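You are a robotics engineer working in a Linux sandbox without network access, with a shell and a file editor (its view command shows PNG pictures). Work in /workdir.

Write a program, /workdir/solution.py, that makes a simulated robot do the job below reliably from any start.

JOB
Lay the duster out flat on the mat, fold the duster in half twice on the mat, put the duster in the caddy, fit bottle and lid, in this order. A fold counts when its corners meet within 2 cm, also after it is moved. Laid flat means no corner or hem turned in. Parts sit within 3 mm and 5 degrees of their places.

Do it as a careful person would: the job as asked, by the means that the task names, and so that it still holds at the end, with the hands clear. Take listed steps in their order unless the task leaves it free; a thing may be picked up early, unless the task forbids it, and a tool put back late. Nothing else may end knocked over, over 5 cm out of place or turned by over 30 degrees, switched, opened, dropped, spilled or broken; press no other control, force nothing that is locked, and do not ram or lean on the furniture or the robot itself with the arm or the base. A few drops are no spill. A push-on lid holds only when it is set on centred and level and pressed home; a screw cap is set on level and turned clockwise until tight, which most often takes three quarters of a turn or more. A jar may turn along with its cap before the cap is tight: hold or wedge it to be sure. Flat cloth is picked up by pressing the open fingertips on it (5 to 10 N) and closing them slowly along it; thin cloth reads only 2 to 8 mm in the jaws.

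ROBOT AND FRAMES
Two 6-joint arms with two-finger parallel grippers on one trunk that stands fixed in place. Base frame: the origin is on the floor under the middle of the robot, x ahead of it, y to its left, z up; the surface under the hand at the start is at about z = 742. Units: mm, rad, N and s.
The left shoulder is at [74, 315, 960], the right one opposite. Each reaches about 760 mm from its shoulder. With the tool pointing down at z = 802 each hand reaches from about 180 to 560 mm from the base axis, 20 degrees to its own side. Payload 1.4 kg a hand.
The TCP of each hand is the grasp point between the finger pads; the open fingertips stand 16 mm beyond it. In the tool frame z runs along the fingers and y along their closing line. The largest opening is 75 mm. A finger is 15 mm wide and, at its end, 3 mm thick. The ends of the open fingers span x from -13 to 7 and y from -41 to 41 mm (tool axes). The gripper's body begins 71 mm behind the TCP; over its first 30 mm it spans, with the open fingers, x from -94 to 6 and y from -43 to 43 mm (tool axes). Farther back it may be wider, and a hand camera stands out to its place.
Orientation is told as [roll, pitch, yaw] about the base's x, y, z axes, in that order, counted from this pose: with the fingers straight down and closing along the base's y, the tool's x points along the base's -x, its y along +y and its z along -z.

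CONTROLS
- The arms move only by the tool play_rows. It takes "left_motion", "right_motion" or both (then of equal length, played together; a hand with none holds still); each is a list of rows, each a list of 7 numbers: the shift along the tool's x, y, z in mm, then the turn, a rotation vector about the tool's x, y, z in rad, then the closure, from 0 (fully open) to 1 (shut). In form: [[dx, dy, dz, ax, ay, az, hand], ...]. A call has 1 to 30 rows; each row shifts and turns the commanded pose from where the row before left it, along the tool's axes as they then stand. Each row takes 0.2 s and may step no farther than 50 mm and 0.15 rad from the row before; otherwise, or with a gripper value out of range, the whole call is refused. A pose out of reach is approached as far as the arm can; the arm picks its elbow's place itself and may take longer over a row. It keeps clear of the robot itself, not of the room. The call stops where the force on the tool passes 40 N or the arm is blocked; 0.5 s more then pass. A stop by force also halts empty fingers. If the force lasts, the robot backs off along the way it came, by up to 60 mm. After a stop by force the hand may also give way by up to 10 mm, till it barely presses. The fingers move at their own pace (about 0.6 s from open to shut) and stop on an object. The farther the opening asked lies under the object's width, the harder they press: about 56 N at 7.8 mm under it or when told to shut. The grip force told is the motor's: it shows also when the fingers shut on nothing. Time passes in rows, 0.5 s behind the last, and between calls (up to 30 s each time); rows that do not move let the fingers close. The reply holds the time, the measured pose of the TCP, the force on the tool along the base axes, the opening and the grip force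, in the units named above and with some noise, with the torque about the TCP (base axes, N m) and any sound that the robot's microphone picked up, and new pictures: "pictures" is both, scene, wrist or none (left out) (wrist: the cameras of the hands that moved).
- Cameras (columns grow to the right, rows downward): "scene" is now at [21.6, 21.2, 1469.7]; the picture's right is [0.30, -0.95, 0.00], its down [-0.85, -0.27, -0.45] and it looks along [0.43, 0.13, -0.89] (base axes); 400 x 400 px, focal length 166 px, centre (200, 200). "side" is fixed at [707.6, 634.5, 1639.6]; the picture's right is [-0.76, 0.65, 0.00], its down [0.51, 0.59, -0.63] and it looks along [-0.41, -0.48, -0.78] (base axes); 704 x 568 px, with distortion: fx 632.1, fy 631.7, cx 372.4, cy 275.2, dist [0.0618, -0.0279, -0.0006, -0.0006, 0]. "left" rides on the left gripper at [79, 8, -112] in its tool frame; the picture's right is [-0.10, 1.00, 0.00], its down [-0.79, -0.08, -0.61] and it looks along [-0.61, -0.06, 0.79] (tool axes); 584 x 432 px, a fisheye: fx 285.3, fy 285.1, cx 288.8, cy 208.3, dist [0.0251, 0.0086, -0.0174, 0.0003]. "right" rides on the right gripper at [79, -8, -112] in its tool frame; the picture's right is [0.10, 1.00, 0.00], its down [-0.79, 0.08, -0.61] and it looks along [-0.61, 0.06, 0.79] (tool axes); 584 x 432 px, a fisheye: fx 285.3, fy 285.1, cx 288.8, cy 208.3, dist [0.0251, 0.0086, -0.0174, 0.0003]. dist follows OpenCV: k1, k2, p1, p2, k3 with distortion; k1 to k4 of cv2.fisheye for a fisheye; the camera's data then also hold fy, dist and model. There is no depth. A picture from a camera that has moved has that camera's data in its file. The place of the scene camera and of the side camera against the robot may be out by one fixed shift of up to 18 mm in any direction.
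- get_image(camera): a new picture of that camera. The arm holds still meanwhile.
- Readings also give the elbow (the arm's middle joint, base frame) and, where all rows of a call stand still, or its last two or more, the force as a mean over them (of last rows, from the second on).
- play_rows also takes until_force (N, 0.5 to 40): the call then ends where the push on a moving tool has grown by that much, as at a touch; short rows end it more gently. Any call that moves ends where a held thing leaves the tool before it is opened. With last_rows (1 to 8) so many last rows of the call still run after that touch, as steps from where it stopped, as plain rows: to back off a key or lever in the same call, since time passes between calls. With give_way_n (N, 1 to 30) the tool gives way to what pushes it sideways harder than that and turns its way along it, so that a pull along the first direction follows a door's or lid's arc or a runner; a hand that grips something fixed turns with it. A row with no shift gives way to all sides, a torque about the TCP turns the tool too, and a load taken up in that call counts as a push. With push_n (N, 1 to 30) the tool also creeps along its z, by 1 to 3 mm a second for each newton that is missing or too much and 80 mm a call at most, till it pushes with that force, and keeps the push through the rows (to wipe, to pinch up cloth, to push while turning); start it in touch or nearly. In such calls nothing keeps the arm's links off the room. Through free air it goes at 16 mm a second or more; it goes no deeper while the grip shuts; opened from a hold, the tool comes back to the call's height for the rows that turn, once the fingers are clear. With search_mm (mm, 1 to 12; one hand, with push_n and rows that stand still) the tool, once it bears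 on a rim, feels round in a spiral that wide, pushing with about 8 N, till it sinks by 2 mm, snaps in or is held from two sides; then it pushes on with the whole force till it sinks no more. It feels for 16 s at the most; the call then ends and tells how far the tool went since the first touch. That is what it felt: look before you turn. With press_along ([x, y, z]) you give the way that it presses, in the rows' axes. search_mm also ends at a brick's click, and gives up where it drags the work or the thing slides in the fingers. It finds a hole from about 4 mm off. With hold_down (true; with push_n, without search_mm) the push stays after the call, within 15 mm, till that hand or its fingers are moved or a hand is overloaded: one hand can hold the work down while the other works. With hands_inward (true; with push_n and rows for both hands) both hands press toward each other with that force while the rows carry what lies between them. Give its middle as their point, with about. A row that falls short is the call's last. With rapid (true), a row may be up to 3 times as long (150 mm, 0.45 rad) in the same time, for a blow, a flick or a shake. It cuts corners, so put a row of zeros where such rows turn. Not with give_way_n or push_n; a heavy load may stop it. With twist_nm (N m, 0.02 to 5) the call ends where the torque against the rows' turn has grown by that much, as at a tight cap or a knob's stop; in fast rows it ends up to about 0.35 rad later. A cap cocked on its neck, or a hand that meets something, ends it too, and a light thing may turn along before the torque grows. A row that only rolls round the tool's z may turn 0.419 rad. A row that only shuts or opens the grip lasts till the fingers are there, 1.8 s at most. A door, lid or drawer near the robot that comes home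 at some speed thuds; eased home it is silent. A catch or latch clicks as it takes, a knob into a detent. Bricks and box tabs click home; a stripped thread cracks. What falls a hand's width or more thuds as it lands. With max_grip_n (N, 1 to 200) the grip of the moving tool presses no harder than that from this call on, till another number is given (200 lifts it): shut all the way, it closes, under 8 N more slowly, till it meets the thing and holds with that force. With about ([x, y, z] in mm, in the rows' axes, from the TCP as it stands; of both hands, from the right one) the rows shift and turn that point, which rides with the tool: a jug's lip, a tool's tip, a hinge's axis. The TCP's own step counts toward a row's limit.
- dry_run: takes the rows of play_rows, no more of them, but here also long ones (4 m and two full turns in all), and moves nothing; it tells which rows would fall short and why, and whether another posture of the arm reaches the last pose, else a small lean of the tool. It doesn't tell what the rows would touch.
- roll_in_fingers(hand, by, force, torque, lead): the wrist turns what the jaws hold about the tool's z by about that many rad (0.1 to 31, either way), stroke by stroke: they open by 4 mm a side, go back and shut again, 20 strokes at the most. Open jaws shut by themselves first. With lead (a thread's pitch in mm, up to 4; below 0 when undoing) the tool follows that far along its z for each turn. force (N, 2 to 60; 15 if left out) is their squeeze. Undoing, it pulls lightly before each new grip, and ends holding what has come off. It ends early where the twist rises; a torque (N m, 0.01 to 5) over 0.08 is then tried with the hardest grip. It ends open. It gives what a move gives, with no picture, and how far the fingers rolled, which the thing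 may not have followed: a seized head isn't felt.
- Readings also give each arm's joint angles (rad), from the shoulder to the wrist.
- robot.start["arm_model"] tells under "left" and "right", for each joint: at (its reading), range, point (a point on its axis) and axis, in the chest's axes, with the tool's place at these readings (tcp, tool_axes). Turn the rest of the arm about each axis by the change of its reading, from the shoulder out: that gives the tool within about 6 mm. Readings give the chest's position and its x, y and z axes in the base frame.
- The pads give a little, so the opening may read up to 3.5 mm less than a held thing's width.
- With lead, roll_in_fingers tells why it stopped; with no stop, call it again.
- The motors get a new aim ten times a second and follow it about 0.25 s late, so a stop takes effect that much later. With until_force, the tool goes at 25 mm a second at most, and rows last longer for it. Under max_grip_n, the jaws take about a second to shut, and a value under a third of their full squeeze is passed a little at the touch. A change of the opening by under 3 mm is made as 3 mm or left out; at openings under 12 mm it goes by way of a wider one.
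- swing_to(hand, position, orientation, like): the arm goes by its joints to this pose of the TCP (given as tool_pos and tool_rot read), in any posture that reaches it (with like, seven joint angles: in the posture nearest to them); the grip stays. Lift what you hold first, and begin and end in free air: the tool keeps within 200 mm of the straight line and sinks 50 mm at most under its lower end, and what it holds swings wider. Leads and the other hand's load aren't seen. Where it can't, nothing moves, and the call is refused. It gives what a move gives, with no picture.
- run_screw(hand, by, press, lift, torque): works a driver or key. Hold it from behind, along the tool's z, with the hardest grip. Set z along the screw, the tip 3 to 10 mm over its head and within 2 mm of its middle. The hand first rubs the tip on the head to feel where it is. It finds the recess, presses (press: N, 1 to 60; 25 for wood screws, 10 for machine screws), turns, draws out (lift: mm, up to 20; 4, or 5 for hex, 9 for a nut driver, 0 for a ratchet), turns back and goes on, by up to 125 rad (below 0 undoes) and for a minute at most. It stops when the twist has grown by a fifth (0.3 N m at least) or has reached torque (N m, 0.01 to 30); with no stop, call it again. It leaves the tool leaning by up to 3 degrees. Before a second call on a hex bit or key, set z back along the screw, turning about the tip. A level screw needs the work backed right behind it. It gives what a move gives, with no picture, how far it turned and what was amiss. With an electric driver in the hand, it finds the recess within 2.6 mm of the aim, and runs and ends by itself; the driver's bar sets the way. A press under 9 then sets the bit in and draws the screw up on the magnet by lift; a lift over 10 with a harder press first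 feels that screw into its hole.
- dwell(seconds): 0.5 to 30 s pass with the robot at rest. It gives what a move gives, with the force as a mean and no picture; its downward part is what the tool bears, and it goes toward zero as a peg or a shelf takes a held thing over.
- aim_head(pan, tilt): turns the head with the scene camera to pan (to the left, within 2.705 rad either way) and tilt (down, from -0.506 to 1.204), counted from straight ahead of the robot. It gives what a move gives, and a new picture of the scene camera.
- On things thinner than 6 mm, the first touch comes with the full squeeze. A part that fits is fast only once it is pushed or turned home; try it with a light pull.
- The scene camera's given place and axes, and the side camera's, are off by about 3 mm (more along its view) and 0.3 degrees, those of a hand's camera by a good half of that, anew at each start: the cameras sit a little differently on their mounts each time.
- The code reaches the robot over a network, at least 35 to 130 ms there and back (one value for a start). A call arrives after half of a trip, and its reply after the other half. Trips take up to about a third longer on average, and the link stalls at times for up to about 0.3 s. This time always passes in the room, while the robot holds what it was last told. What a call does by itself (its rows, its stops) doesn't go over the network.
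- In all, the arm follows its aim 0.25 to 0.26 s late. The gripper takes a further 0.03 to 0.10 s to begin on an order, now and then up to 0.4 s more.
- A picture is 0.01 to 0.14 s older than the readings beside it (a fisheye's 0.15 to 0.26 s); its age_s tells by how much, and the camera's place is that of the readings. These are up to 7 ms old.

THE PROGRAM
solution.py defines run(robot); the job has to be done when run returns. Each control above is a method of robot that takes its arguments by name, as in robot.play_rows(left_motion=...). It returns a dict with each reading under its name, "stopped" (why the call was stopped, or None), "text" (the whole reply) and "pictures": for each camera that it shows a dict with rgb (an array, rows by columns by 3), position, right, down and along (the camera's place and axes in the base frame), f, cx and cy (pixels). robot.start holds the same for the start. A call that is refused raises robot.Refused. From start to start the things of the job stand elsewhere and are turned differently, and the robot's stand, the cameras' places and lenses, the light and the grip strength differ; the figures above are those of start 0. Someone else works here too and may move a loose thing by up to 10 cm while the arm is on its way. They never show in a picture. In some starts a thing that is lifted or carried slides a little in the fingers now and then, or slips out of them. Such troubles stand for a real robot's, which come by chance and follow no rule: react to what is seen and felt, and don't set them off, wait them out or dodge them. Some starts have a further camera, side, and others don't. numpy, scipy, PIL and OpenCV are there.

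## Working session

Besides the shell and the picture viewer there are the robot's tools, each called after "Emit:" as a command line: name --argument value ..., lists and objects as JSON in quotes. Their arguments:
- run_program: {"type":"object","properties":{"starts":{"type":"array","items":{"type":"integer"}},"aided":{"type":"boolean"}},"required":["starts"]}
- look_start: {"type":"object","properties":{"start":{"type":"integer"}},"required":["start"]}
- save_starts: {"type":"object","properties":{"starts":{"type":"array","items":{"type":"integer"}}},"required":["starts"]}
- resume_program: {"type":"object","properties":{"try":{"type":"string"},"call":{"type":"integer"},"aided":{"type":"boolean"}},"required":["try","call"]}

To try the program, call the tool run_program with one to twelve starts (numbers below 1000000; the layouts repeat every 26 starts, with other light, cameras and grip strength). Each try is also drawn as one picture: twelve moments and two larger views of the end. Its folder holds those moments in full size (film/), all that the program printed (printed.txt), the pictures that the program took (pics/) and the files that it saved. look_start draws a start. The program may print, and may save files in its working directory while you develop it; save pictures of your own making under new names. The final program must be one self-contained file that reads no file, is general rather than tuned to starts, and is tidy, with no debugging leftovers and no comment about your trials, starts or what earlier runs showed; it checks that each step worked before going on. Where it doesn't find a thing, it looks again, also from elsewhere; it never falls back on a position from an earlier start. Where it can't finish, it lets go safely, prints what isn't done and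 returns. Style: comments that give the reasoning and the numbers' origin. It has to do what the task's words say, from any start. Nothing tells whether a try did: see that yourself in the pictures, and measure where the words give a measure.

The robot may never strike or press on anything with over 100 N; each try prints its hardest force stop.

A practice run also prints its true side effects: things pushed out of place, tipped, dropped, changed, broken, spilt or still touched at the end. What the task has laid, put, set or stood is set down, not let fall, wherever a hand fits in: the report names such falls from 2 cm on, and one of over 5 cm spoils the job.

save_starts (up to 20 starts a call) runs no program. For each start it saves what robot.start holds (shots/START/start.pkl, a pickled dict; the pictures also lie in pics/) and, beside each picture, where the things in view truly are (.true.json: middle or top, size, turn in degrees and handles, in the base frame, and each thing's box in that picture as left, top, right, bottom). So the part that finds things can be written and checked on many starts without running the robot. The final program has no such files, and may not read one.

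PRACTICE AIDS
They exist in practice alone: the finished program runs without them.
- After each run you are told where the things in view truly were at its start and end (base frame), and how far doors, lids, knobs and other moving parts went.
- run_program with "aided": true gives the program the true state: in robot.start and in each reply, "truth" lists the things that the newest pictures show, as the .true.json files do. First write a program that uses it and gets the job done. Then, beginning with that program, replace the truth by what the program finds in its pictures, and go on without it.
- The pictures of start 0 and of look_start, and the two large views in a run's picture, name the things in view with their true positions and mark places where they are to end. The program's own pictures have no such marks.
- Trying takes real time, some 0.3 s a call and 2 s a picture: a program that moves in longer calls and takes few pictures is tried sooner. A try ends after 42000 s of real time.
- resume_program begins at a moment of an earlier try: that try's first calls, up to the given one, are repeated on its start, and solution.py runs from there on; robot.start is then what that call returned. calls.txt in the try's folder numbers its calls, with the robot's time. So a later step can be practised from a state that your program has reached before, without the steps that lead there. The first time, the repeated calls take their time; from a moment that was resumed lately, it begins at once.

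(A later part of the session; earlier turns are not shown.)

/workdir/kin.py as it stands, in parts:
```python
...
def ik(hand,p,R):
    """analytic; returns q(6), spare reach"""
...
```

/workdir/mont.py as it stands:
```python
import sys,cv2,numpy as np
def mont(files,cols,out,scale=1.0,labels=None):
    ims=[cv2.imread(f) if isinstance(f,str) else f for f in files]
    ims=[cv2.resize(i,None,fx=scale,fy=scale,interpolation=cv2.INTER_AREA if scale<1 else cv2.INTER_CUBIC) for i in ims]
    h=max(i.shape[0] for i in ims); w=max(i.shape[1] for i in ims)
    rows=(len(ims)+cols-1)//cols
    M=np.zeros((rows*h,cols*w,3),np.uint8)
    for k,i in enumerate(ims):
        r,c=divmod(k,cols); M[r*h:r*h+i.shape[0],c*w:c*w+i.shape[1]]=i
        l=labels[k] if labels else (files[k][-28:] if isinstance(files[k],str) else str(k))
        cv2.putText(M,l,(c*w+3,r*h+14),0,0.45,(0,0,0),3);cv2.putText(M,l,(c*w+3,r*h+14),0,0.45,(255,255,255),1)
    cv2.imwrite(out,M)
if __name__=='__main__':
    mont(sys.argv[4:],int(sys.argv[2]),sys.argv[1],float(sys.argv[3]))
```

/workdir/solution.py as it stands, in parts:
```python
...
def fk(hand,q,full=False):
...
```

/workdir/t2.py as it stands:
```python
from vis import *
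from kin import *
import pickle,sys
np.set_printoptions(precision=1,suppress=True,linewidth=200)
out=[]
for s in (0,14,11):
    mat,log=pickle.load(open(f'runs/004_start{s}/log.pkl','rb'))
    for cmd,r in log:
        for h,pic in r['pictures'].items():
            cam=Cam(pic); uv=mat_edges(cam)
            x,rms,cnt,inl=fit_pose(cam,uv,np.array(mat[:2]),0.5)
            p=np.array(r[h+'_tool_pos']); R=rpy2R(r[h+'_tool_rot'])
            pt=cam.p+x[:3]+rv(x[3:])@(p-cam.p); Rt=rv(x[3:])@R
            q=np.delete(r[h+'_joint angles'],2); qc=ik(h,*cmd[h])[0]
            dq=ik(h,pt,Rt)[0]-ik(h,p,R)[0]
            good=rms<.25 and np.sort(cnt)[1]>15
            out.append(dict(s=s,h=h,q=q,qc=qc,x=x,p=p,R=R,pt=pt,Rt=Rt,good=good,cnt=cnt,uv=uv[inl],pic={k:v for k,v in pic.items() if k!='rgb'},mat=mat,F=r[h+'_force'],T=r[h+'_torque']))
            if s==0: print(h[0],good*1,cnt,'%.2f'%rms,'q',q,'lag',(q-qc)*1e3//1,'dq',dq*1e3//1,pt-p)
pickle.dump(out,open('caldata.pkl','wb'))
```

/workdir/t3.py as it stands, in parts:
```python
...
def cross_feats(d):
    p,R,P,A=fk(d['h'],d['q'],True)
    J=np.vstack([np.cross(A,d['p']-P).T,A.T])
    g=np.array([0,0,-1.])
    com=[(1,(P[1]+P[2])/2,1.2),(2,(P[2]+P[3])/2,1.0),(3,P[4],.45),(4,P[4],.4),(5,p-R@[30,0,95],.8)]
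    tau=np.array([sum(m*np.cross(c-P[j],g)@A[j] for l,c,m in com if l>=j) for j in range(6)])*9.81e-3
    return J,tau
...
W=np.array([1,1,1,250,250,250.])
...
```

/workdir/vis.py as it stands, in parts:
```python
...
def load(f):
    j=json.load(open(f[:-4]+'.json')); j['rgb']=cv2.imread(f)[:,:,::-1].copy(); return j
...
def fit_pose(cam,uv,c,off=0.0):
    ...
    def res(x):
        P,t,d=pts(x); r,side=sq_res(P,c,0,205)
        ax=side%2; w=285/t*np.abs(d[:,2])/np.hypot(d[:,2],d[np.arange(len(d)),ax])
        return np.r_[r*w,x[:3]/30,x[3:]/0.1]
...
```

Emit:
run_program --starts '[3,8,5]' --aided true

```text
start 3: the program ran to its end; ended at 272 s after 134 calls; force stops 0; side effects: lc duster is still touched; picture: runs/005_start3/film.png
truly, at the start (base frame, mm): duster middle [386.0, -31.0, 763.0], its own corners [[382.0, -41.0, 743.0], [383.0, -110.0, 750.0], [350.0, 10.0, 779.0], [417.0, 42.0, 743.0]], 21% lying open; mat top [380.0, -50.0, 742.0], turned -90.0 degrees; caddy top [340.0, -395.0, 744.0], turned -90.0 degrees; polish bottle middle [560.0, 243.0, 792.0], turned -115.0 degrees; caddy lid middle [325.0, 324.0, 760.0], turned -91.0 degrees; caddy middle [364.0, -395.0, 767.0], turned -90.0 degrees
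truly, at the end (base frame, mm): duster middle [399.0, -23.0, 979.0], its own corners [[361.0, -39.0, 949.0], [372.0, -27.0, 843.0], [398.0, 30.0, 910.0], [392.0, 22.0, 965.0]], 13% lying open; mat top [380.0, -50.0, 742.0], turned -90.0 degrees; caddy top [340.0, -395.0, 744.0], turned -90.0 degrees; polish bottle middle [560.0, 243.0, 792.0], turned -115.0 degrees; caddy lid middle [325.0, 324.0, 760.0], turned -91.0 degrees; leaflet middle [741.0, -67.0, 873.0], turned -98.0 degrees
3.2
3.2 [{'name': 'duster', 'centre': [381.0, -37.0, 796.0], 'corners': [[453.0, 7.0, 750.0], [432.0, 64.0, 745.0], [290.0, -70.0, 818.0], [377.0, -113.0, 759.0]], 'top_z': 888.0, 'own_corners': [[342.0, -35.0, 767.0], [377.0, -113.0, 759.0], [396.0, 45.0, 754.0], [348.0, 2.0, 764.0]], 'lies_open': 0.22}]
3.2 [{'name': 'duster', 'centre': [391.0, -28.0, 889.0], 'corners': [[483.0, -34.0, 851.0], [420.0, 38.0, 792.0], [331.0, -35.0, 917.0], [349.0, -120.0, 913.0]], 'top_z': 996.0, 'own_corners': [[350.0, -49.0, 867.0], [352.0, -48.0, 757.0], [388.0, 28.0, 817.0], [384.0, 13.0, 871.0]], 'lies_open': 0.14}]
3.2 [{'name': 'duster', 'centre': [400.0, -24.0, 979.0], 'corners': [[489.0, -41.0, 950.0], [440.0, 41.0, 889.0], [337.0, -32.0, 998.0], [362.0, -114.0, 986.0]], 'top_z': 1082.0, 'own_corners': [[363.0, -38.0, 949.0], [376.0, -27.0, 843.0], [405.0, 31.0, 910.0], [395.0, 21.0, 964.0]], 'lies_open': 0.13}]

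start 8: the program ran to its end; ended at 266 s after 134 calls; force stops 0; side effects: lc duster is still touched; picture: runs/005_start8/film.png
truly, at the start (base frame, mm): duster middle [508.0, 116.0, 766.0], its own corners [[512.0, 105.0, 743.0], [532.0, 33.0, 746.0], [475.0, 153.0, 775.0], [523.0, 207.0, 744.0]], 20% lying open; mat top [430.0, 50.0, 742.0], turned -90.0 degrees; caddy top [390.0, -295.0, 744.0], turned -90.0 degrees; polish bottle middle [706.0, 302.0, 792.0], turned 102.0 degrees; caddy lid middle [423.0, 431.0, 760.0], turned 166.0 degrees; caddy middle [414.0, -295.0, 767.0], turned -90.0 degrees
truly, at the end (base frame, mm): duster middle [515.0, 119.0, 1024.0], its own corners [[501.0, 139.0, 942.0], [548.0, 60.0, 913.0], [491.0, 143.0, 1050.0], [475.0, 170.0, 946.0]], 13% lying open; mat top [430.0, 50.0, 742.0], turned -90.0 degrees; caddy top [390.0, -295.0, 744.0], turned -90.0 degrees; polish bottle middle [706.0, 302.0, 792.0], turned 102.0 degrees; caddy lid middle [423.0, 431.0, 760.0], turned 166.0 degrees; caddy middle [414.0, -295.0, 767.0], turned -90.0 degrees; leaflet middle [811.0, 1.0, 873.0], turned -96.0 degrees
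3.6
3.6 [{'name': 'duster', 'centre': [506.0, 125.0, 833.0], 'corners': [[580.0, 76.0, 857.0], [545.0, 194.0, 824.0], [429.0, 169.0, 781.0], [505.0, 49.0, 743.0]], 'top_z': 902.0, 'own_corners': [[470.0, 159.0, 764.0], [505.0, 49.0, 743.0], [482.0, 146.0, 870.0], [429.0, 169.0, 781.0]], 'lies_open': 0.16}]
3.6 [{'name': 'duster', 'centre': [507.0, 126.0, 924.0], 'corners': [[575.0, 79.0, 958.0], [543.0, 194.0, 920.0], [438.0, 169.0, 874.0], [476.0, 96.0, 879.0]], 'top_z': 998.0, 'own_corners': [[480.0, 154.0, 849.0], [537.0, 77.0, 804.0], [482.0, 149.0, 959.0], [441.0, 172.0, 860.0]], 'lies_open': 0.14}]
3.6 [{'name': 'duster', 'centre': [515.0, 119.0, 1024.0], 'corners': [[567.0, 53.0, 984.0], [558.0, 183.0, 1012.0], [435.0, 149.0, 1036.0], [481.0, 87.0, 976.0]], 'top_z': 1101.0, 'own_corners': [[502.0, 139.0, 942.0], [549.0, 57.0, 914.0], [491.0, 143.0, 1050.0], [475.0, 171.0, 946.0]], 'lies_open': 0.13}]

start 5: the program ran to its end; ended at 260 s after 134 calls; force stops 0; side effects: lc duster is still touched; picture: runs/005_start5/film.png
truly, at the start (base frame, mm): duster middle [405.0, 96.0, 761.0], its own corners [[407.0, 100.0, 743.0], [412.0, 8.0, 743.0], [405.0, 139.0, 763.0], [465.0, 178.0, 744.0]], 21% lying open; mat top [380.0, 150.0, 742.0], turned -90.0 degrees; caddy top [340.0, -195.0, 744.0], turned -90.0 degrees; polish bottle middle [290.0, 602.0, 792.0], turned 86.0 degrees; caddy lid middle [307.0, 418.0, 761.0], turned 178.0 degrees; caddy middle [364.0, -195.0, 767.0], turned -90.0 degrees
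truly, at the end (base frame, mm): duster middle [404.0, 89.0, 1022.0], its own corners [[372.0, 122.0, 933.0], [407.0, 42.0, 932.0], [402.0, 115.0, 1049.0], [417.0, 103.0, 919.0]], 12% lying open; mat top [380.0, 150.0, 742.0], turned -90.0 degrees; caddy top [340.0, -195.0, 744.0], turned -90.0 degrees; polish bottle middle [290.0, 602.0, 792.0], turned 86.0 degrees; caddy lid middle [307.0, 418.0, 761.0], turned 178.0 degrees; caddy middle [364.0, -195.0, 767.0], turned -90.0 degrees; leaflet middle [721.0, 262.0, 873.0], turned -80.0 degrees
4.9
4.9 [{'name': 'duster', 'centre': [388.0, 100.0, 822.0], 'corners': [[442.0, 141.0, 808.0], [348.0, 175.0, 816.0], [327.0, 65.0, 770.0], [445.0, 54.0, 856.0]], 'top_z': 891.0, 'own_corners': [[353.0, 128.0, 747.0], [388.0, 44.0, 743.0], [386.0, 129.0, 859.0], [410.0, 164.0, 743.0]], 'lies_open': 0.16}]
4.9 [{'name': 'duster', 'centre': [397.0, 93.0, 929.0], 'corners': [[459.0, 128.0, 924.0], [368.0, 172.0, 913.0], [332.0, 64.0, 876.0], [439.0, 42.0, 986.0]], 'top_z': 1007.0, 'own_corners': [[366.0, 119.0, 848.0], [390.0, 53.0, 838.0], [396.0, 121.0, 961.0], [401.0, 128.0, 829.0]], 'lies_open': 0.14}]
4.9 [{'name': 'duster', 'centre': [404.0, 88.0, 1022.0], 'corners': [[477.0, 112.0, 1017.0], [369.0, 161.0, 999.0], [347.0, 64.0, 961.0], [427.0, 33.0, 1026.0]], 'top_z': 1107.0, 'own_corners': [[374.0, 117.0, 932.0], [407.0, 41.0, 932.0], [402.0, 115.0, 1048.0], [415.0, 101.0, 918.0]], 'lies_open': 0.13}]
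```

```bash
cd /workdir; for s in 3 8 5; do ls runs/005_start$s/pics/*.png | tail -13 | tr '\n' ' ' | sed 's/runs.005_start..pics.//g'; echo; done; python3 mont.py v/a.png 4 0.8 $(ls runs/005_start3/pics/*.png | tail -13 | grep -v scene) $(ls runs/005_start8/pics/*.png | tail -2) $(ls runs/005_start5/pics/*.png | tail -2) $(ls runs/005_start3/pics/*scene.png | tail -1)
```

```text
155_right.png 156_right.png 158_right.png 161_right.png 161_scene.png 162_left.png 163_right.png 163_scene.png 164_left.png 165_right.png 165_scene.png 166_left.png 167_side.png 
154_left.png 155_left.png 157_left.png 159_left.png 159_scene.png 160_right.png 161_left.png 161_scene.png 162_right.png 163_left.png 163_scene.png 164_right.png 165_side.png 
152_left.png 153_left.png 156_left.png 158_left.png 158_scene.png 159_right.png 160_left.png 160_scene.png 161_right.png 162_left.png 162_scene.png 163_right.png 164_side.png 
```

View /workdir/v/a.png

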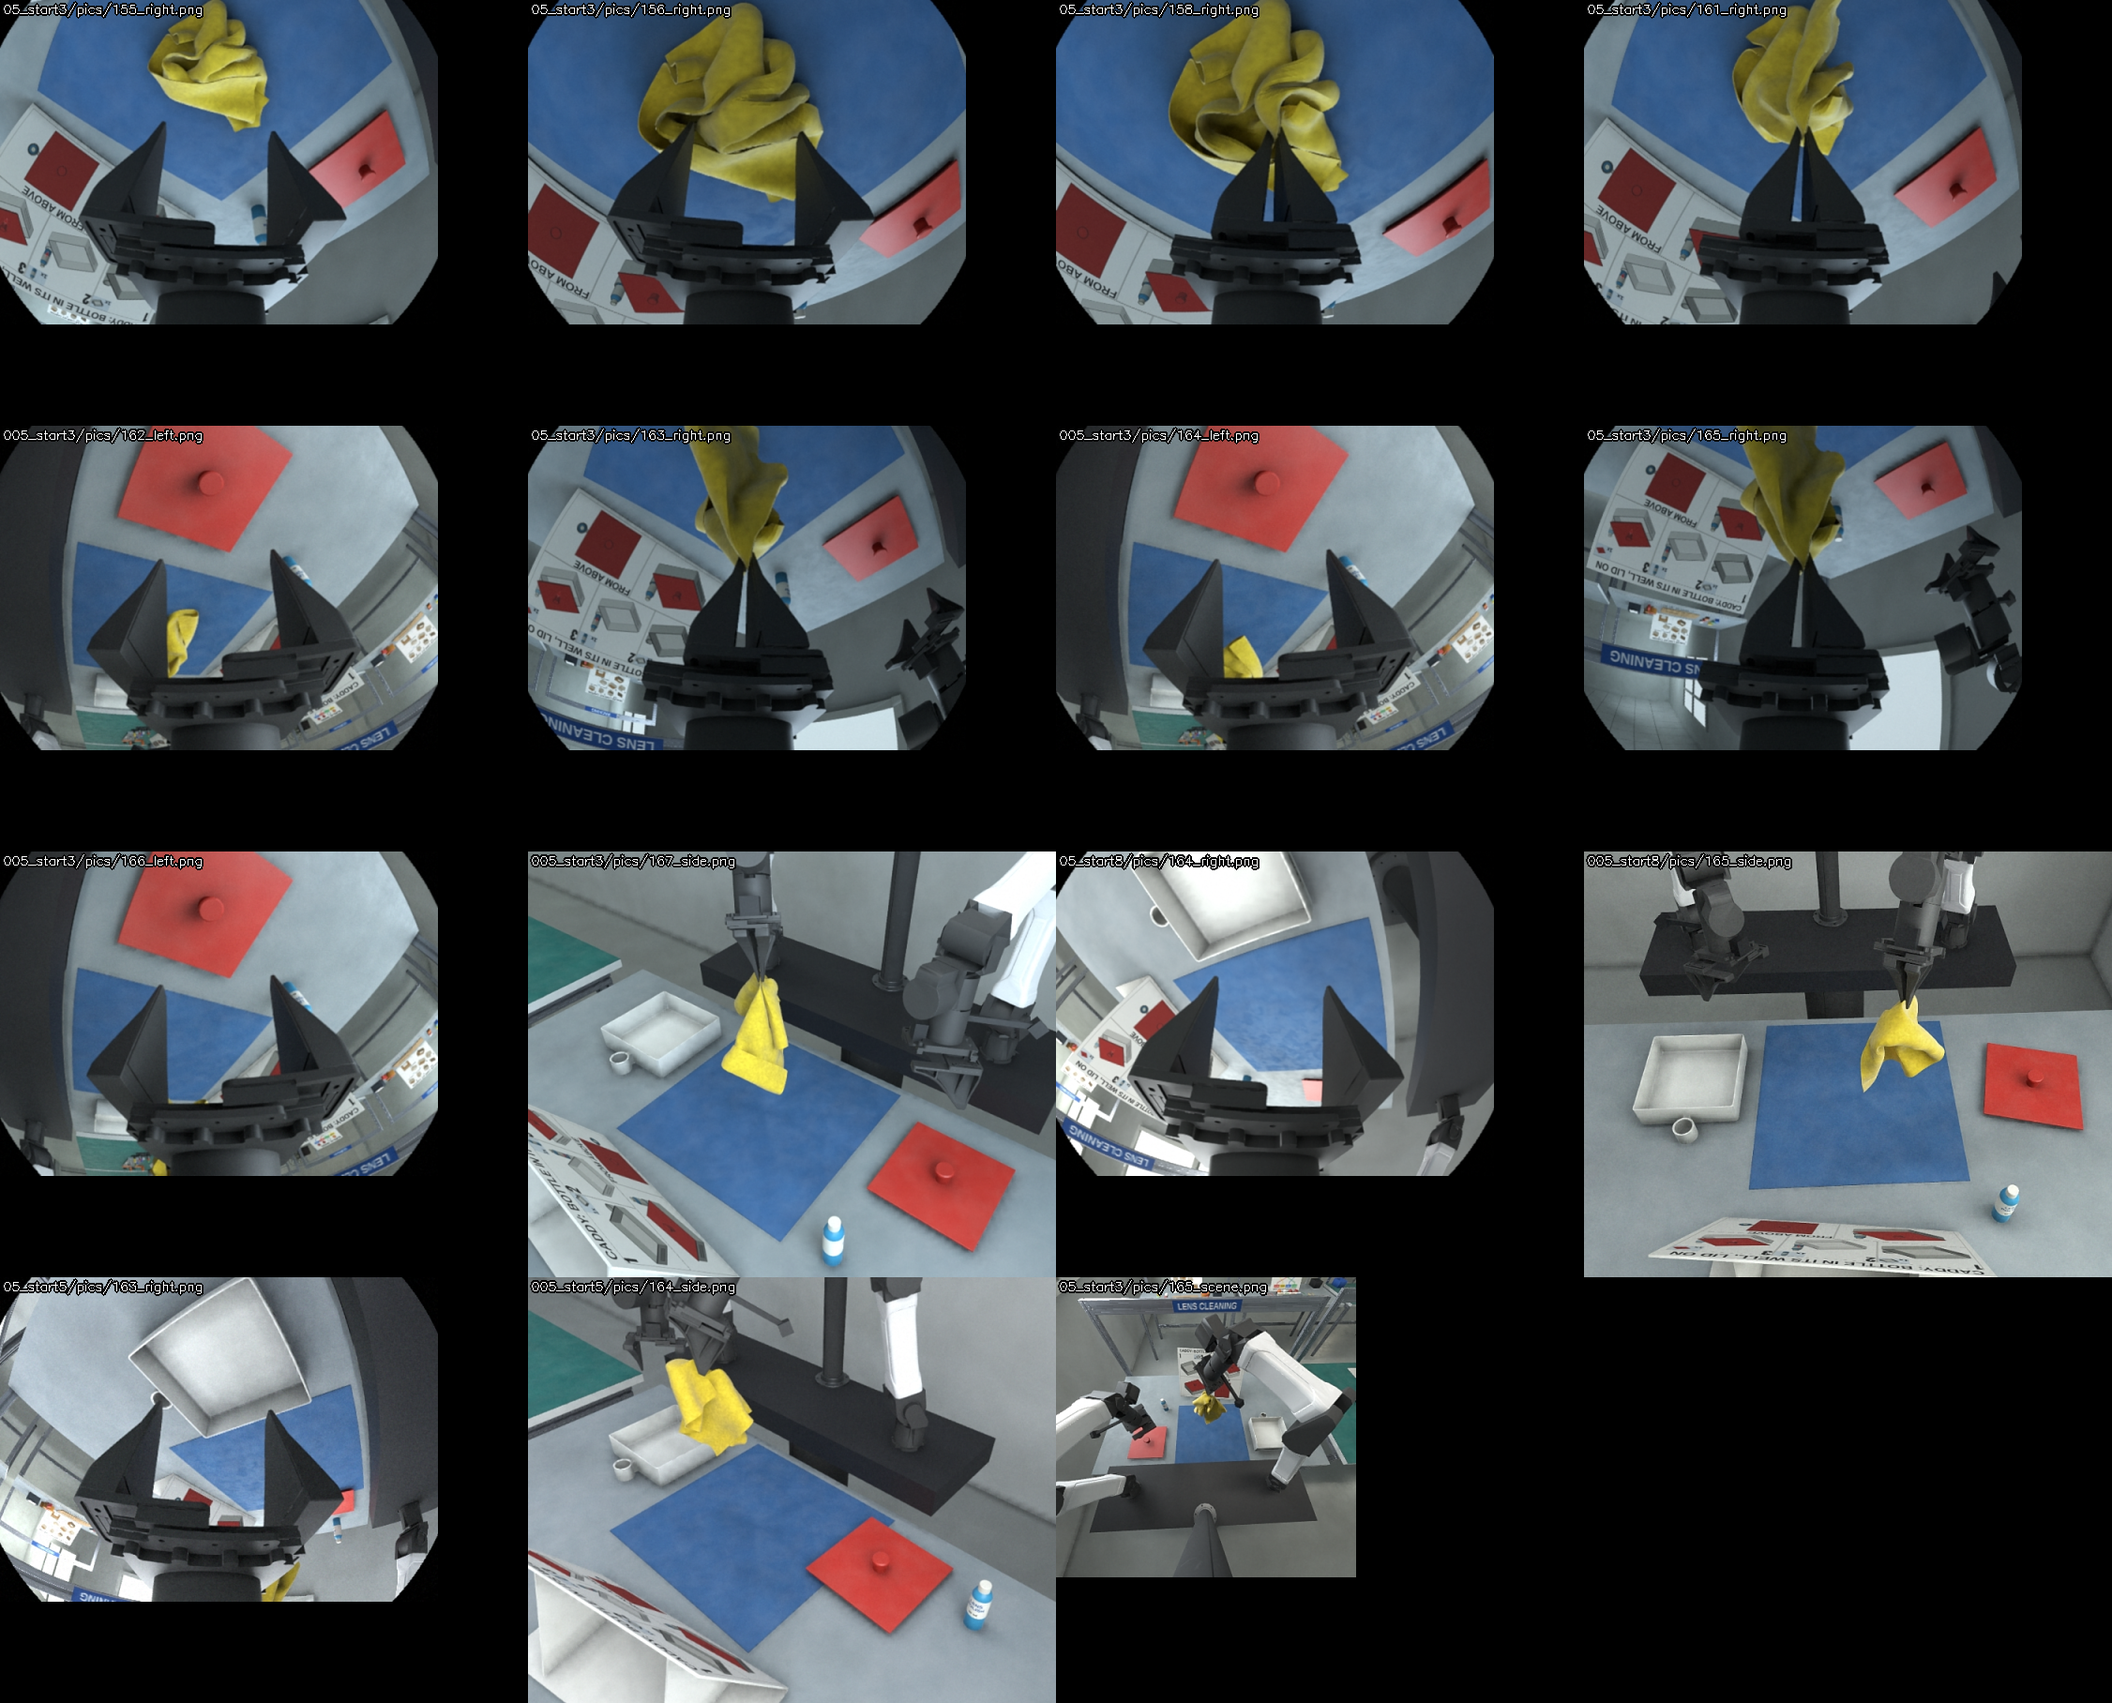

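```bash
cd /workdir; sed -i 's/for s in (0,14,11)/for s in (3,8,5)/; s/004_start/005_start/; s/if s==0: print/if 0: print/' t2.py; python3 t2.py; python3 t4.py | grep -v '^(' | paste - -;  python3 t4.py | grep '^('
```

```text
[ 287.3 -131.8  990.7] [ 287.6 -131.6  990.8]	['off', 'lin', 'grav', 'mount']
   all [2.01, 2.77, 1.33, 1.19, 1.04, 0.77]	['off', 'lin', 'grav', 'mount', 'base']
   all [1.22, 1.7, 1.15, 0.77, 0.66, 0.65]	['off', 'lin', 'grav', 'mount', 'baserot']
   all [1.98, 2.69, 1.17, 1.04, 1.06, 0.63]	['off', 'lin', 'grav', 'mount', 'links']
   all [1.76, 2.62, 0.82, 0.88, 0.65, 0.76]	['off', 'lin', 'grav', 'mount', 'rotonly']
   all [1.97, 2.72, 1.25, 0.91, 0.77, 0.75]	['off', 'lin', 'grav', 'mount', 'q']
   all [1.33, 1.51, 1.17, 1.16, 1.02, 1.37]	['off', 'lin', 'grav', 'mount', 'sgn']
   all [1.95, 2.68, 1.31, 1.14, 1.08, 0.76]	['off', 'lin', 'grav', 'mount', 'linrot']
   all [1.91, 2.66, 1.3, 1.16, 0.93, 0.63]	['off', 'lin', 'grav', 'mount', 'sin']
   all [1.31, 1.49, 1.1, 1.12, 1.01, 1.33]	['off', 'lin', 'grav', 'mount', 'base']
   all [1.22, 1.7, 1.15, 0.77, 0.66, 0.65]	['off', 'lin', 'grav', 'mount', 'base', 'baserot']
   all [1.29, 1.51, 0.97, 0.52, 0.62, 0.43]	['off', 'lin', 'grav', 'mount', 'base', 'links']
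   all [0.73, 0.71, 0.79, 0.74, 0.49, 0.61]	['off', 'lin', 'grav', 'mount', 'base', 'rotonly']
   all [1.07, 1.3, 1.35, 0.75, 0.57, 0.63]	['off', 'lin', 'grav', 'mount', 'base', 'q']
   all [0.75, 0.92, 0.84, 0.72, 0.59, 0.84]	['off', 'lin', 'grav', 'mount', 'base', 'sgn']
   all [1.19, 1.61, 1.11, 0.74, 0.68, 0.65]	['off', 'lin', 'grav', 'mount', 'base', 'linrot']
   all [1.19, 1.62, 1.13, 0.74, 0.57, 0.61]	['off', 'lin', 'grav', 'mount', 'base', 'sin']
   all [0.79, 0.92, 0.83, 0.72, 0.6, 0.81]	
(3, 'left') [1.1 1.7 1.3 0.6 0.5 0.6] | [  7 -18  -4  70  50  -1] [11  3  3  1  1  3] [  0   4   0   5 -16 -24] [-25 -11 -14  -6 -31   0] [ 50 -23 -51]
(3, 'right') [1.1 1.8 1.2 0.7 0.7 0.8] | [ -1 -31  42   5  -4  67] [12  3  5  2  2  2] [  0   5 -12  13 -19  27] [-26  -9  18  20 -29  10] [ 22   3 -14]
(5, 'left') [1.4 1.4 0.9 0.6 0.9 0.6] | [  4 -37  30 -47  16  -1] [9 1 3 6 1 2] [ 0  5 -5  8 22  9] [-39  23  74   7  11  -1] [-24 -11  -5]
(5, 'right') [1.  1.4 1.2 0.6 0.7 0.5] | [ -3   2 -12  57  -8  80] [10  1  2  1  3  4] [ 0  1  9  0 -5  9] [-18   9 -70 -12 -19  12] [ 49   3 -45]
(8, 'left') [1.4 1.5 1.2 1.1 0.6 0.6] | [  1 -30  18  34  30 -31] [11  3  2  1  5  4] [  0   5  -7   6 -37 -33] [ -8  -1 -31   5 -42   7] [ 31 -27 -43]
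(8, 'right') [1.2 2.3 1.1 0.8 0.4 0.8] | [ 10 -21  21  60  35 -44] [8 3 5 3 3 3] [ 0  3 -9  6 -4  5] [-30   0  16   1   8  -6] [ 50  25 -48]
```

```bash
cd /workdir; cat > t5.py <<'E'
from t4 import *
np.set_printoptions(precision=2)
def cv(names,sc={},show=False,noise=0.5):
    allr=[]
    for k in keys:
        S=[d for d in D if (d['s'],d['h'])==k]
        A=np.array([np.hstack([d['B'][n]*sc.get(n,1) for n in names])*W[:,None] for d in S]);y=np.array([d['y']*W for d in S])
        H=np.einsum('nij,nik->jk',A,A)+np.eye(A.shape[2])*(noise/.02)**2; b=np.einsum('nij,ni->j',A,y)
        r=np.array([y[i]-A[i]@np.linalg.solve(H-A[i].T@A[i],b-A[i].T@y[i]) for i in range(len(S))]); allr.append(r)
        if show:
            x=np.linalg.solve(H,b); i=np.cumsum([0]+[S[0]['B'][n].shape[1] for n in names])
            print(k,*[np.round(x[a:b]*1e3).astype(int) for a,b in zip(i,i[1:])])
    print(names,np.sqrt((np.vstack(allr)**2).mean(0)))
for d in D:
    sd=1 if d['h']=='left' else -1
    v=(d['p']-[400,0,950])/150
    d['B']['poslin']=np.vstack([np.kron(I,v),np.zeros((3,9))])*200
    d['B']['posonly']=np.vstack([d['J'][:3],np.zeros((3,6))])
    d['B']['posconst']=np.vstack([I,Z])*600
    d['B']['tcp']=np.vstack([d['R'],Z])*400
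    d['B']['mrot']=np.vstack([Z,d['R']])*.2
    p,R,P,A=fk(d['h'],d['q'],True)
    er=np.cross(A[1],[0,0,1]); u=(P[4]-P[3])/74; up=np.cross(u,A[1])
    d['B']['wr']=np.vstack([np.array([er,A[1],u,up]).T,np.zeros((3,4))])*300
if __name__=='__main__':
  for k in keys:
    S=[d for d in D if (d['s'],d['h'])==k]; y=np.array([d['y'] for d in S])*[1,1,1,57,57,57]; print(k,y.mean(0),y.std(0))
  b=['lin','grav','mrot']
  cv(b+['off','posconst','tcp']); cv(b+['rotonly','posconst','tcp']); cv(b+['rotonly','posconst','tcp','poslin']);
  cv(b+['off','posconst','tcp','links'],{'off':3},True); cv(b+['off','posconst','tcp','links','wr'],{'off':3},True); cv(b+['off','rotonly','posconst','tcp','links','wr'],{'rotonly':3},True)
  cv(b+['off','posconst','tcp','links','wr','q'],{'off':3,'q':.5}); cv(b+['off','posconst','tcp','links','wr','baserot'],{'off':3},True)
E
python3 t5.py
```

```text
[ 287.3 -131.8  990.7] [ 287.6 -131.6  990.8]
(3, 'left') [  8.46   6.72 -12.58   4.19   0.16   0.31] [3.34 2.98 3.28 0.21 0.72 0.45]
(3, 'right') [ 1.86 -1.6  -5.85  0.28  0.8  -3.85] [2.5  3.27 1.26 0.62 0.54 0.39]
(5, 'left') [ 2.04 -3.34 -6.7  -0.2  -2.82 -0.23] [2.51 2.88 3.15 0.57 0.21 0.24]
(5, 'right') [  4.15 -10.54 -14.12  -1.84   3.91  -4.35] [3.93 3.35 2.68 0.65 0.53 0.43]
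(8, 'left') [ 3.58  1.18 -6.82  2.32 -0.18 -1.52] [3.07 2.66 2.23 0.41 0.45 0.3 ]
(8, 'right') [  7.5   -4.77 -15.39  -4.17   0.43   2.35] [3.12 4.03 2.69 0.41 0.66 0.36]
['lin', 'grav', 'mrot', 'off', 'posconst', 'tcp'] [1.47 2.05 1.35 0.93 0.84 0.74]
['lin', 'grav', 'mrot', 'rotonly', 'posconst', 'tcp'] [2.23 2.13 1.59 1.   0.8  0.75]
['lin', 'grav', 'mrot', 'rotonly', 'posconst', 'tcp', 'poslin'] [0.97 0.88 0.88 0.91 0.65 0.71]
(3, 'left') [ 8  3  1 -1  1  3] [  0   3  -2   9   2 -13] [-4 -9  0] [ 3 -3  3 17 17  0] [ 35 -22 -13] [-8 -1  3] [ -6 -33 -36 -24]
(3, 'right') [9 1 1 1 2 2] [ 0  4  1 10 -6 27] [ 12 -12   2] [ 0 -3  1  1 -1 23] [20  9 -4] [-7 -2 -5] [-32 -32 -17 -10]
(5, 'left') [5 1 1 3 2 2] [ 0  3  0  7 29 -2] [-1 15  0] [  1  -4   0 -15   5   0] [-3 -7 -7] [-8  3  6] [-12 -33 -29 -19]
(5, 'right') [9 1 1 1 3 3] [ 0  0  4  2 -2  8] [ -8 -13   2] [-1  6 -3 17 -3 28] [ 30   8 -14] [ -5   3 -21] [  7 -27 -29  -2]
(8, 'left') [9 2 0 0 4 4] [  0   4  -5   7 -16 -26] [  6 -18   2] [  0  -4   4   7  10 -11] [ 23 -20 -14] [ -3   0 -10] [-11 -34 -23 -19]
(8, 'right') [7 2 3 2 3 3] [ 0  1 -3  7  9  4] [ 1 16 -1] [  3   2   2  15  12 -15] [35 22 -9] [-8  1 16] [-32 -32 -21 -32]
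['lin', 'grav', 'mrot', 'off', 'posconst', 'tcp', 'links'] [0.92 0.92 1.   0.88 0.63 0.7 ]
(3, 'left') [ 8  3  1 -1  1  3] [  0   3  -3   9   4 -13] [-4 -8  0] [ 3 -3  3 17 17  0] [ 35 -21 -14] [-8 -1  8] [ -2 -32 -36 -11] [ -2  -1 -16  -1]
(3, 'right') [9 1 1 1 2 2] [ 0  4 -9 12 -6 26] [ 13 -11   2] [-1 -3  5  1 -1 22] [21  6 -6] [-8 -3 -3] [ -7 -28 -19  -4] [-10  10  -6  -7]
(5, 'left') [5 1 1 3 2 2] [ 0  3 -6  9 29 -2] [-1 15  0] [  2  -4   3 -15   5   0] [-3 -8 -7] [-8  3 10] [ -3 -33 -30  -9] [ -4   3 -13  -3]
(5, 'right') [9 1 1 1 3 3] [ 0  1  7  2 -5  9] [ -9 -13   2] [-3  4 -4 17 -3 26] [ 33   6 -13] [ -5   2 -22] [  2 -30 -29   1] [ 3 17  1  3]
(8, 'left') [9 2 0 0 4 4] [  0   4  -8   8 -15 -27] [  6 -17   2] [  0  -4   6   7  10 -11] [ 23 -20 -14] [-3  0 -6] [ -2 -34 -24  -9] [ -4   1 -13  -3]
(8, 'right') [7 2 3 2 3 3] [  0   1 -10   9   6   4] [ 0 14 -1] [  1   2   4  16  11 -17] [ 39  20 -12] [-9  1 25] [ -8 -34 -22 -17] [-13  17 -26  -4]
['lin', 'grav', 'mrot', 'off', 'posconst', 'tcp', 'links', 'wr'] [0.87 0.89 1.02 0.89 0.62 0.7 ]
(3, 'left') [ 8  2  1 -1  2  3] [  0   3   0   9   5 -13] [-2 -8  0] [ 7 -9  7 46 37  0] [1 0 0 0 4 0] [ 35 -21 -12] [-7 -1  6] [ -1 -33 -35  -9] [ -2   3 -14  -2]
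(3, 'right') [9 1 1 1 2 2] [ 0  4 -3 10 -6 26] [ 12 -11   1] [ -4  -8   8   2 -13   5] [ 0  0  0  0  3 20] [22  6 -5] [-8  4 -3] [ -7 -29 -22  -4] [-10   5  -6  -5]
(5, 'left') [5 1 1 3 1 2] [ 0  2 -6  8 25 -1] [-2 13  0] [  4 -13   9 -28  20  -1] [ 1 -2 -2 -2 -1  1] [-3 -8 -8] [-8  3 10] [ -3 -34 -29  -8] [ -4  -2 -12  12]
(5, 'right') [9 1 1 1 3 3] [ 0  1  8  1 -3  9] [-10 -12   2] [ -7   9 -13  31 -10  12] [-1  2  2  2  0 21] [ 34   6 -14] [ -5  10 -23] [  1 -30 -26   0] [  1  15   1 -12]
(8, 'left') [9 2 0 0 4 4] [  0   3  -8   7 -17 -26] [  6 -18   1] [  1 -11  19  40  31  -3] [ -1  -2  -2  -2   0 -10] [ 23 -20 -14] [-3  3 -5] [ -2 -34 -25  -8] [ -3   1 -12  14]
(8, 'right') [6 2 2 2 3 3] [0 1 1 6 8 4] [-2 14 -1] [ 0  6 -5 20 24 -5] [  2   3   3   3   4 -14] [ 39  20 -10] [-9 -5 25] [-13 -34 -20 -18] [-19  18 -27 -19]
['lin', 'grav', 'mrot', 'off', 'rotonly', 'posconst', 'tcp', 'links', 'wr'] [0.88 0.87 1.03 0.89 0.62 0.7 ]
['lin', 'grav', 'mrot', 'off', 'posconst', 'tcp', 'links', 'wr', 'q'] [0.87 0.89 1.03 0.9  0.65 0.75]
(3, 'left') [8 2 1 0 3 2] [ 0  2  0  8 14 -1] [-7 -6  0] [ 3  1  2 17 13  1] [ 36 -21 -14] [-7 -1  4] [ -3 -33 -33  -8] [ -5   3 -13   1] [  1 -15]
(3, 'right') [9 1 1 1 3 3] [ 0  3  1  8  7 11] [15 -9  2] [-1  2  1  1 -5 22] [21  5 -6] [ -7  -3 -13] [ -7 -30 -24   2] [-10   4   3   0] [ -3 -17]
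(5, 'left') [5 1 1 2 3 1] [ 0  3 -3  9 21 -4] [-1 17  0] [  2  -1   2 -15   4   0] [-3 -8 -7] [-8  3  8] [ -3 -33 -30  -7] [ -4   3 -10  -2] [ -1 -11]
(5, 'right') [9 1 1 1 3 2] [ 0  1 -4  3 -1  9] [ -7 -12   2] [-3  6  2 17 -7 27] [ 34   6 -15] [ -5   2 -17] [  2 -28 -29  -3] [ 4 14 -4  1] [ -2 -13]
(8, 'left') [7 1 1 1 3 3] [ 0  3  0  5 11  4] [ 1 -9  1] [  0   3   2   6   6 -10] [ 23 -19 -14] [ -2   0 -10] [ -4 -34 -23  -6] [-6  5 -9  1] [ -1 -22]
(8, 'right') [9 1 1 1 3 3] [  0   2 -12  11   5   7] [ 2 11 -1] [  2   3   6  16   7 -15] [ 38  18 -10] [-9  1 14] [ -2 -36 -30 -10] [ -3  10 -15  -9] [ -5 -15]
['lin', 'grav', 'mrot', 'off', 'posconst', 'tcp', 'links', 'wr', 'baserot'] [0.78 0.77 0.51 0.49 0.55 0.41]
```

```bash
cd /workdir; sed -i 's/sq_res(P,c,0,205)/sq_res(P,c,0,210)/g' vis.py; python3 t2.py; cat > t6.py <<'E'
from t5 import *
for k in keys:
    S=[d for d in D if (d['s'],d['h'])==k]; y=np.array([d['y'] for d in S])*[1,1,1,57,57,57]; print(k,y.mean(0),y.std(0))
b=['lin','grav','mrot','off','tcp']
cv(b,{'off':3});cv(b+['posconst'],{'off':3});cv(b+['posconst','baserot'],{'off':3},True);cv(b+['posconst','baserot','links'],{'off':3},True)
cv(b+['posconst','baserot','links','q'],{'off':3,'q':.3});cv(b+['posconst','baserot','links','sgn'],{'off':3,'sgn':.3});cv(b+['posconst','baserot','links','sin'],{'off':3,'sin':.3})
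E
python3 t6.py
```

```text
[ 287.3 -131.8  990.7] [ 287.6 -131.6  990.8]
(3, 'left') [ 6.11  9.98 -5.59  4.2   0.13  0.29] [2.9  2.07 3.38 0.21 0.73 0.44]
(3, 'right') [-0.7  -3.18  1.45  0.3   0.79 -3.83] [1.49 2.56 1.6  0.62 0.54 0.39]
(5, 'left') [-0.5  -1.9   0.44 -0.2  -2.82 -0.23] [1.31 2.17 3.07 0.57 0.21 0.24]
(5, 'right') [  1.88 -14.05  -7.24  -1.84   3.91  -4.35] [2.77 3.41 2.6  0.65 0.53 0.43]
(8, 'left') [ 0.62  3.93  0.48  2.32 -0.18 -1.52] [3.39 1.73 2.3  0.41 0.45 0.3 ]
(8, 'right') [ 4.62 -7.62 -8.36 -4.17  0.43  2.35] [2.25 2.58 2.74 0.41 0.66 0.36]
['lin', 'grav', 'mrot', 'off', 'tcp'] [1.59 2.2  1.32 1.26 1.07 0.83]
['lin', 'grav', 'mrot', 'off', 'tcp', 'posconst'] [0.89 0.97 0.99 0.87 0.65 0.7 ]
(3, 'left') [9 2 1 0 2 2] [ 0  3 -3  8  9 -3] [-7 -9  0] [ 2  0  4 17 13  1] [ 1  0 -2] [22 -5 -6] [  0 -15]
(3, 'right') [10  1  1  1  3  3] [ 0  4 -6 10  6 10] [ 17 -11   2] [-1  0  6  1 -6 23] [ 0 -2 -4] [ 6 -5  1] [ -3 -18]
(5, 'left') [6 1 1 3 3 1] [ 0  3 -4 10 20 -3] [ 1 16  0] [  1  -2   3 -15   5  -1] [-1  4  7] [-17  -1   2] [ -2 -11]
(5, 'right') [9 1 1 1 3 2] [ 0  0 -3  4  4  8] [ -7 -11   2] [-1  8  0 17 -7 28] [  2   2 -16] [21 -9 -4] [ -2 -14]
(8, 'left') [8 2 1 1 3 3] [ 0  3 -5  6 10  4] [  1 -10   1] [  0   2   5   7   6 -11] [  6   1 -12] [ 9 -8 -7] [ -1 -22]
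(8, 'right') [9 2 1 1 3 3] [0 3 1 7 1 7] [ 1  8 -1] [  3   0   1  16   7 -14] [-1  0  9] [20  4 -3] [ -5 -15]
['lin', 'grav', 'mrot', 'off', 'tcp', 'posconst', 'baserot'] [0.8  0.79 0.49 0.48 0.55 0.41]
(3, 'left') [8 2 1 0 2 2] [ 0  2 -1  8 14 -1] [-7 -6  0] [ 3  1  3 17 13  1] [0 0 5] [24 -7 -5] [  0 -15] [ -6  -1  -3 -15]
(3, 'right') [9 1 1 1 3 3] [ 0  3  0  8  7 10] [ 15 -10   2] [-1  2  1  1 -6 23] [ 0 -3 -8] [ 7 -4  2] [ -3 -18] [-17   1   5   8]
(5, 'left') [5 1 1 2 3 1] [ 0  3 -1  8 20 -5] [ 0 16  0] [  1  -1   1 -15   5  -1] [-1  3  9] [-16  -1   1] [ -2 -11] [ -7  -2  -1 -10]
(5, 'right') [9 1 1 1 4 2] [ 0  1 -4  4  2  9] [ -7 -12   2] [-2  6  2 17 -7 28] [  2   2 -14] [ 19 -10  -7] [ -2 -14] [10  4  0 -4]
(8, 'left') [7 1 1 1 3 3] [ 0  3 -2  5 13  3] [ 1 -8  1] [  0   3   2   6   6 -11] [ 6  1 -8] [ 9 -8 -6] [ -1 -22] [ -9  -2   6 -10]
(8, 'right') [9 1 1 0 3 3] [0 2 5 7 5 7] [ 1 11 -1] [  3   2  -2  15   7 -14] [-1  0 14] [22  6  1] [ -6 -15] [-17  -6   2 -12]
['lin', 'grav', 'mrot', 'off', 'tcp', 'posconst', 'baserot', 'links'] [0.8  0.79 0.51 0.48 0.55 0.41]
['lin', 'grav', 'mrot', 'off', 'tcp', 'posconst', 'baserot', 'links', 'q'] [0.8  0.79 0.52 0.47 0.55 0.42]
['lin', 'grav', 'mrot', 'off', 'tcp', 'posconst', 'baserot', 'links', 'sgn'] [0.81 0.79 0.54 0.5  0.57 0.38]
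['lin', 'grav', 'mrot', 'off', 'tcp', 'posconst', 'baserot', 'links', 'sin'] [0.81 0.79 0.51 0.47 0.55 0.41]
```

```bash
cd /workdir; cat > t7.py <<'E'
from kin import *
from t3 import cross_feats
import pickle
import matplotlib; matplotlib.use('Agg'); import matplotlib.pyplot as plt
E
python3 -c "import matplotlib" ; cat > t7.py <<'E'
from kin import *
from t3 import cross_feats
import pickle
np.set_printoptions(precision=0,suppress=True,linewidth=200)
for s in (3,8,5):
    mat,log=pickle.load(open(f'runs/005_start{s}/log.pkl','rb'))
    for h in ('right','left'):
        L=[(ik(h,*c[h])[0],np.delete(r[h+'_joint angles'],2),np.array(r[h+'_tool_pos'])) for c,r in log if h in r['pictures']]
        qc=np.array([l[0] for l in L]);q=np.array([l[1] for l in L]); dq=np.diff(qc,axis=0); lag=(q-qc)[1:]*1e3
        print(s,h,' | '.join('%3.0f±%1.0f %3.0f±%1.0f'%(np.median(lag[dq[:,j]>.08,j]) if (dq[:,j]>.08).any() else 0,lag[dq[:,j]>.08,j].std() if (dq[:,j]>.08).any() else 0,np.median(lag[dq[:,j]<-.08,j]) if (dq[:,j]<-.08).any() else 0,lag[dq[:,j]<-.08,j].std() if (dq[:,j]<-.08).any() else 0) for j in range(6)))
        if s==3 and h=='right':
            for i in range(16): print(dq[i]*1e3,lag[i],cross_feats(dict(h=h,q=q[i+1],p=L[i+1][2]))[1][1:4]*10)
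E
python3 t7.py
```

```text
[ 287.3 -131.8  990.7] [ 287.6 -131.6  990.8]
3 right  -5±3   5±3 | -17±13  16±6 | -16±5  14±9 |  -9±5  13±5 |  -6±1  11±3 |  -7±3  11±4
[  -70.   452.  -298.    12.    40. -1732.] [  1. -17.  20.  -5. -10.  13.] [79. 53. -0.]
[ 470.   52. -163.   96.    4. -612.] [ -5. -18.  14. -10. -11.   7.] [85. 54.  1.]
[-183.  242.   10.  -36.    8. 2218.] [  5.   3. -11.   7.  13. -10.] [98. 48. -3.]
[-246. -749.  617. -530.  -68. -461.] [  4.  15. -18.  19.  13.   5.] [51. 60.  8.]
[ 195. -114.   36.   27.  -39.  520.] [ -8.  16. -14.  -8.  13. -11.] [44. 62.  9.]
[  215.    94.   180.  -263.   135. -1599.] [ -2.  -9. -16.  16.  -6.  12.] [47. 59.  9.]
[  65.   28. -281.  288.  -46.  463.] [ -4.  -6.  12. -14.  14.  -8.] [51. 61.  8.]
[-269.  821. -855.  499.    2. -101.] [  0. -21.  13.  -9.  -7.   9.] [107.  53.   0.]
[  37. -487.  395.  232.    1.  207.] [ -7.  18. -19.  -7.  -7.  -9.] [71. 51. -2.]
[-296.   29.    2.  -43.    8. 1242.] [  6. -10. -15.  13. -10.  -7.] [72. 52. -1.]
[ -53. -102.  124.  -33.   -2. -408.] [  5.  21. -26.  16.  -6.  10.] [65. 51. -2.]
[ 294.  219. -279. -122.  -15. -492.] [ -5. -11.   7.  13.   3.  10.] [83. 54.  1.]
[   31.  -573.  1009.  -616.    59. -1369.] [  5.  16. -16.  18.   5.  15.] [38. 54.  4.]
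[  62.  119. -444.  104.  -25.  593.] [ -2. -21.  20. -11.  10.  -5.] [52. 61.  8.]
[  194.   865. -1116.   657.   -22.  -102.] [ -8. -29.  34. -17.  12.   6.] [111.  53.   1.]
[ -796. -1202.  1404.  -557.  -104.  1548.] [  5.   9. -13.  -0.  14.  -5.] [27. 61.  8.]
3 left  -4±3  10±3 | -19±10  17±7 |  -8±5  20±16 |  -8±4  11±9 |   9±8  14±2 |  -8±3   8±4
8 right  -6±3   1±3 | -20±11  20±5 | -12±7  16±13 |  -8±9  11±4 | -15±0   0±0 | -16±3   4±3
8 left  -1±3   9±4 | -18±9  16±5 | -13±6  18±12 |  -9±6  10±5 |  -4±9  13±12 | -12±4  11±3
5 right  -5±3   3±3 | -22±9  24±5 | -13±6  12±16 |  -6±11  12±4 | -10±4   0±0 | -11±3   8±3
5 left  -5±8   8±4 | -10±12  20±13 | -17±15  11±20 |  -4±15  13±8 | -17±0 -23±0 | -17±17  11±10Traceback (most recent call last):
  File "<string>", line 1, in <module>
    import matplotlib
ModuleNotFoundError: No module named 'matplotlib'
```

```bash
cd /workdir; cat > t8.py <<'E'
from kin import *
import pickle
np.set_printoptions(precision=3,suppress=True,linewidth=200)
for s in (3,8,5):
    mat,log=pickle.load(open(f'runs/005_start{s}/log.pkl','rb'))
    for h in ('right','left'):
        X=[];Y=[]
        for c,r in log:
            if h not in r['pictures']: continue
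            q=np.delete(r[h+'_joint angles'],2); p,R,P,A=fk(h,q,True); J=np.vstack([np.cross(A,p-P).T/1e3,A.T])
            X.append(q-ik(h,*c[h])[0]); Y.append(J.T@np.r_[r[h+'_mean force'],r[h+'_torque']])
        X=np.array(X);Y=np.array(Y)
        k=np.array([np.polyfit(X[:,j],Y[:,j],1) for j in range(6)])
        print(s,h,k[:,0],k[:,1],(Y-X*k[:,0]-k[:,1]).std(0)/k[:,0]*1e3)
E
python3 t8.py
```

```text
3 right [ 26.197 -38.657 119.445 -69.685   4.804  -1.886] [-0.099  0.127  0.348  0.267  0.001  0.075] [   8.144  -11.59     7.084  -17.898   27.545 -101.38 ]
3 left [ 34.343 -44.184 127.77  -93.735   0.42    2.744] [-0.006  0.262 -0.566  0.097  0.035 -0.104] [  7.891  -7.711   7.551 -16.664 324.473  80.432]
8 right [  56.006  -37.053  112.547 -111.98     1.622    1.733] [ 0.088  0.103 -0.637  0.026  0.012  0.059] [  5.02  -15.142  10.705 -11.242  76.218 133.72 ]
8 left [ 42.069 -39.691 123.269 -63.88    0.593   6.024] [-0.122  0.13  -0.26   0.282 -0.025 -0.024] [  6.683 -11.231   7.748 -22.789 250.731  29.958]
5 right [  59.074  -39.23   121.134 -116.118    6.663   -6.085] [ 0.004  0.459  0.06   0.702  0.041 -0.032] [  5.575 -19.14   11.399 -12.621  25.353 -40.693]
5 left [ 30.536 -21.169  60.201 -24.044   1.141   3.704] [ 0.086  0.33   0.73   0.33   0.018 -0.049] [  8.446 -30.399  25.077 -58.581 179.384  54.636]
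```

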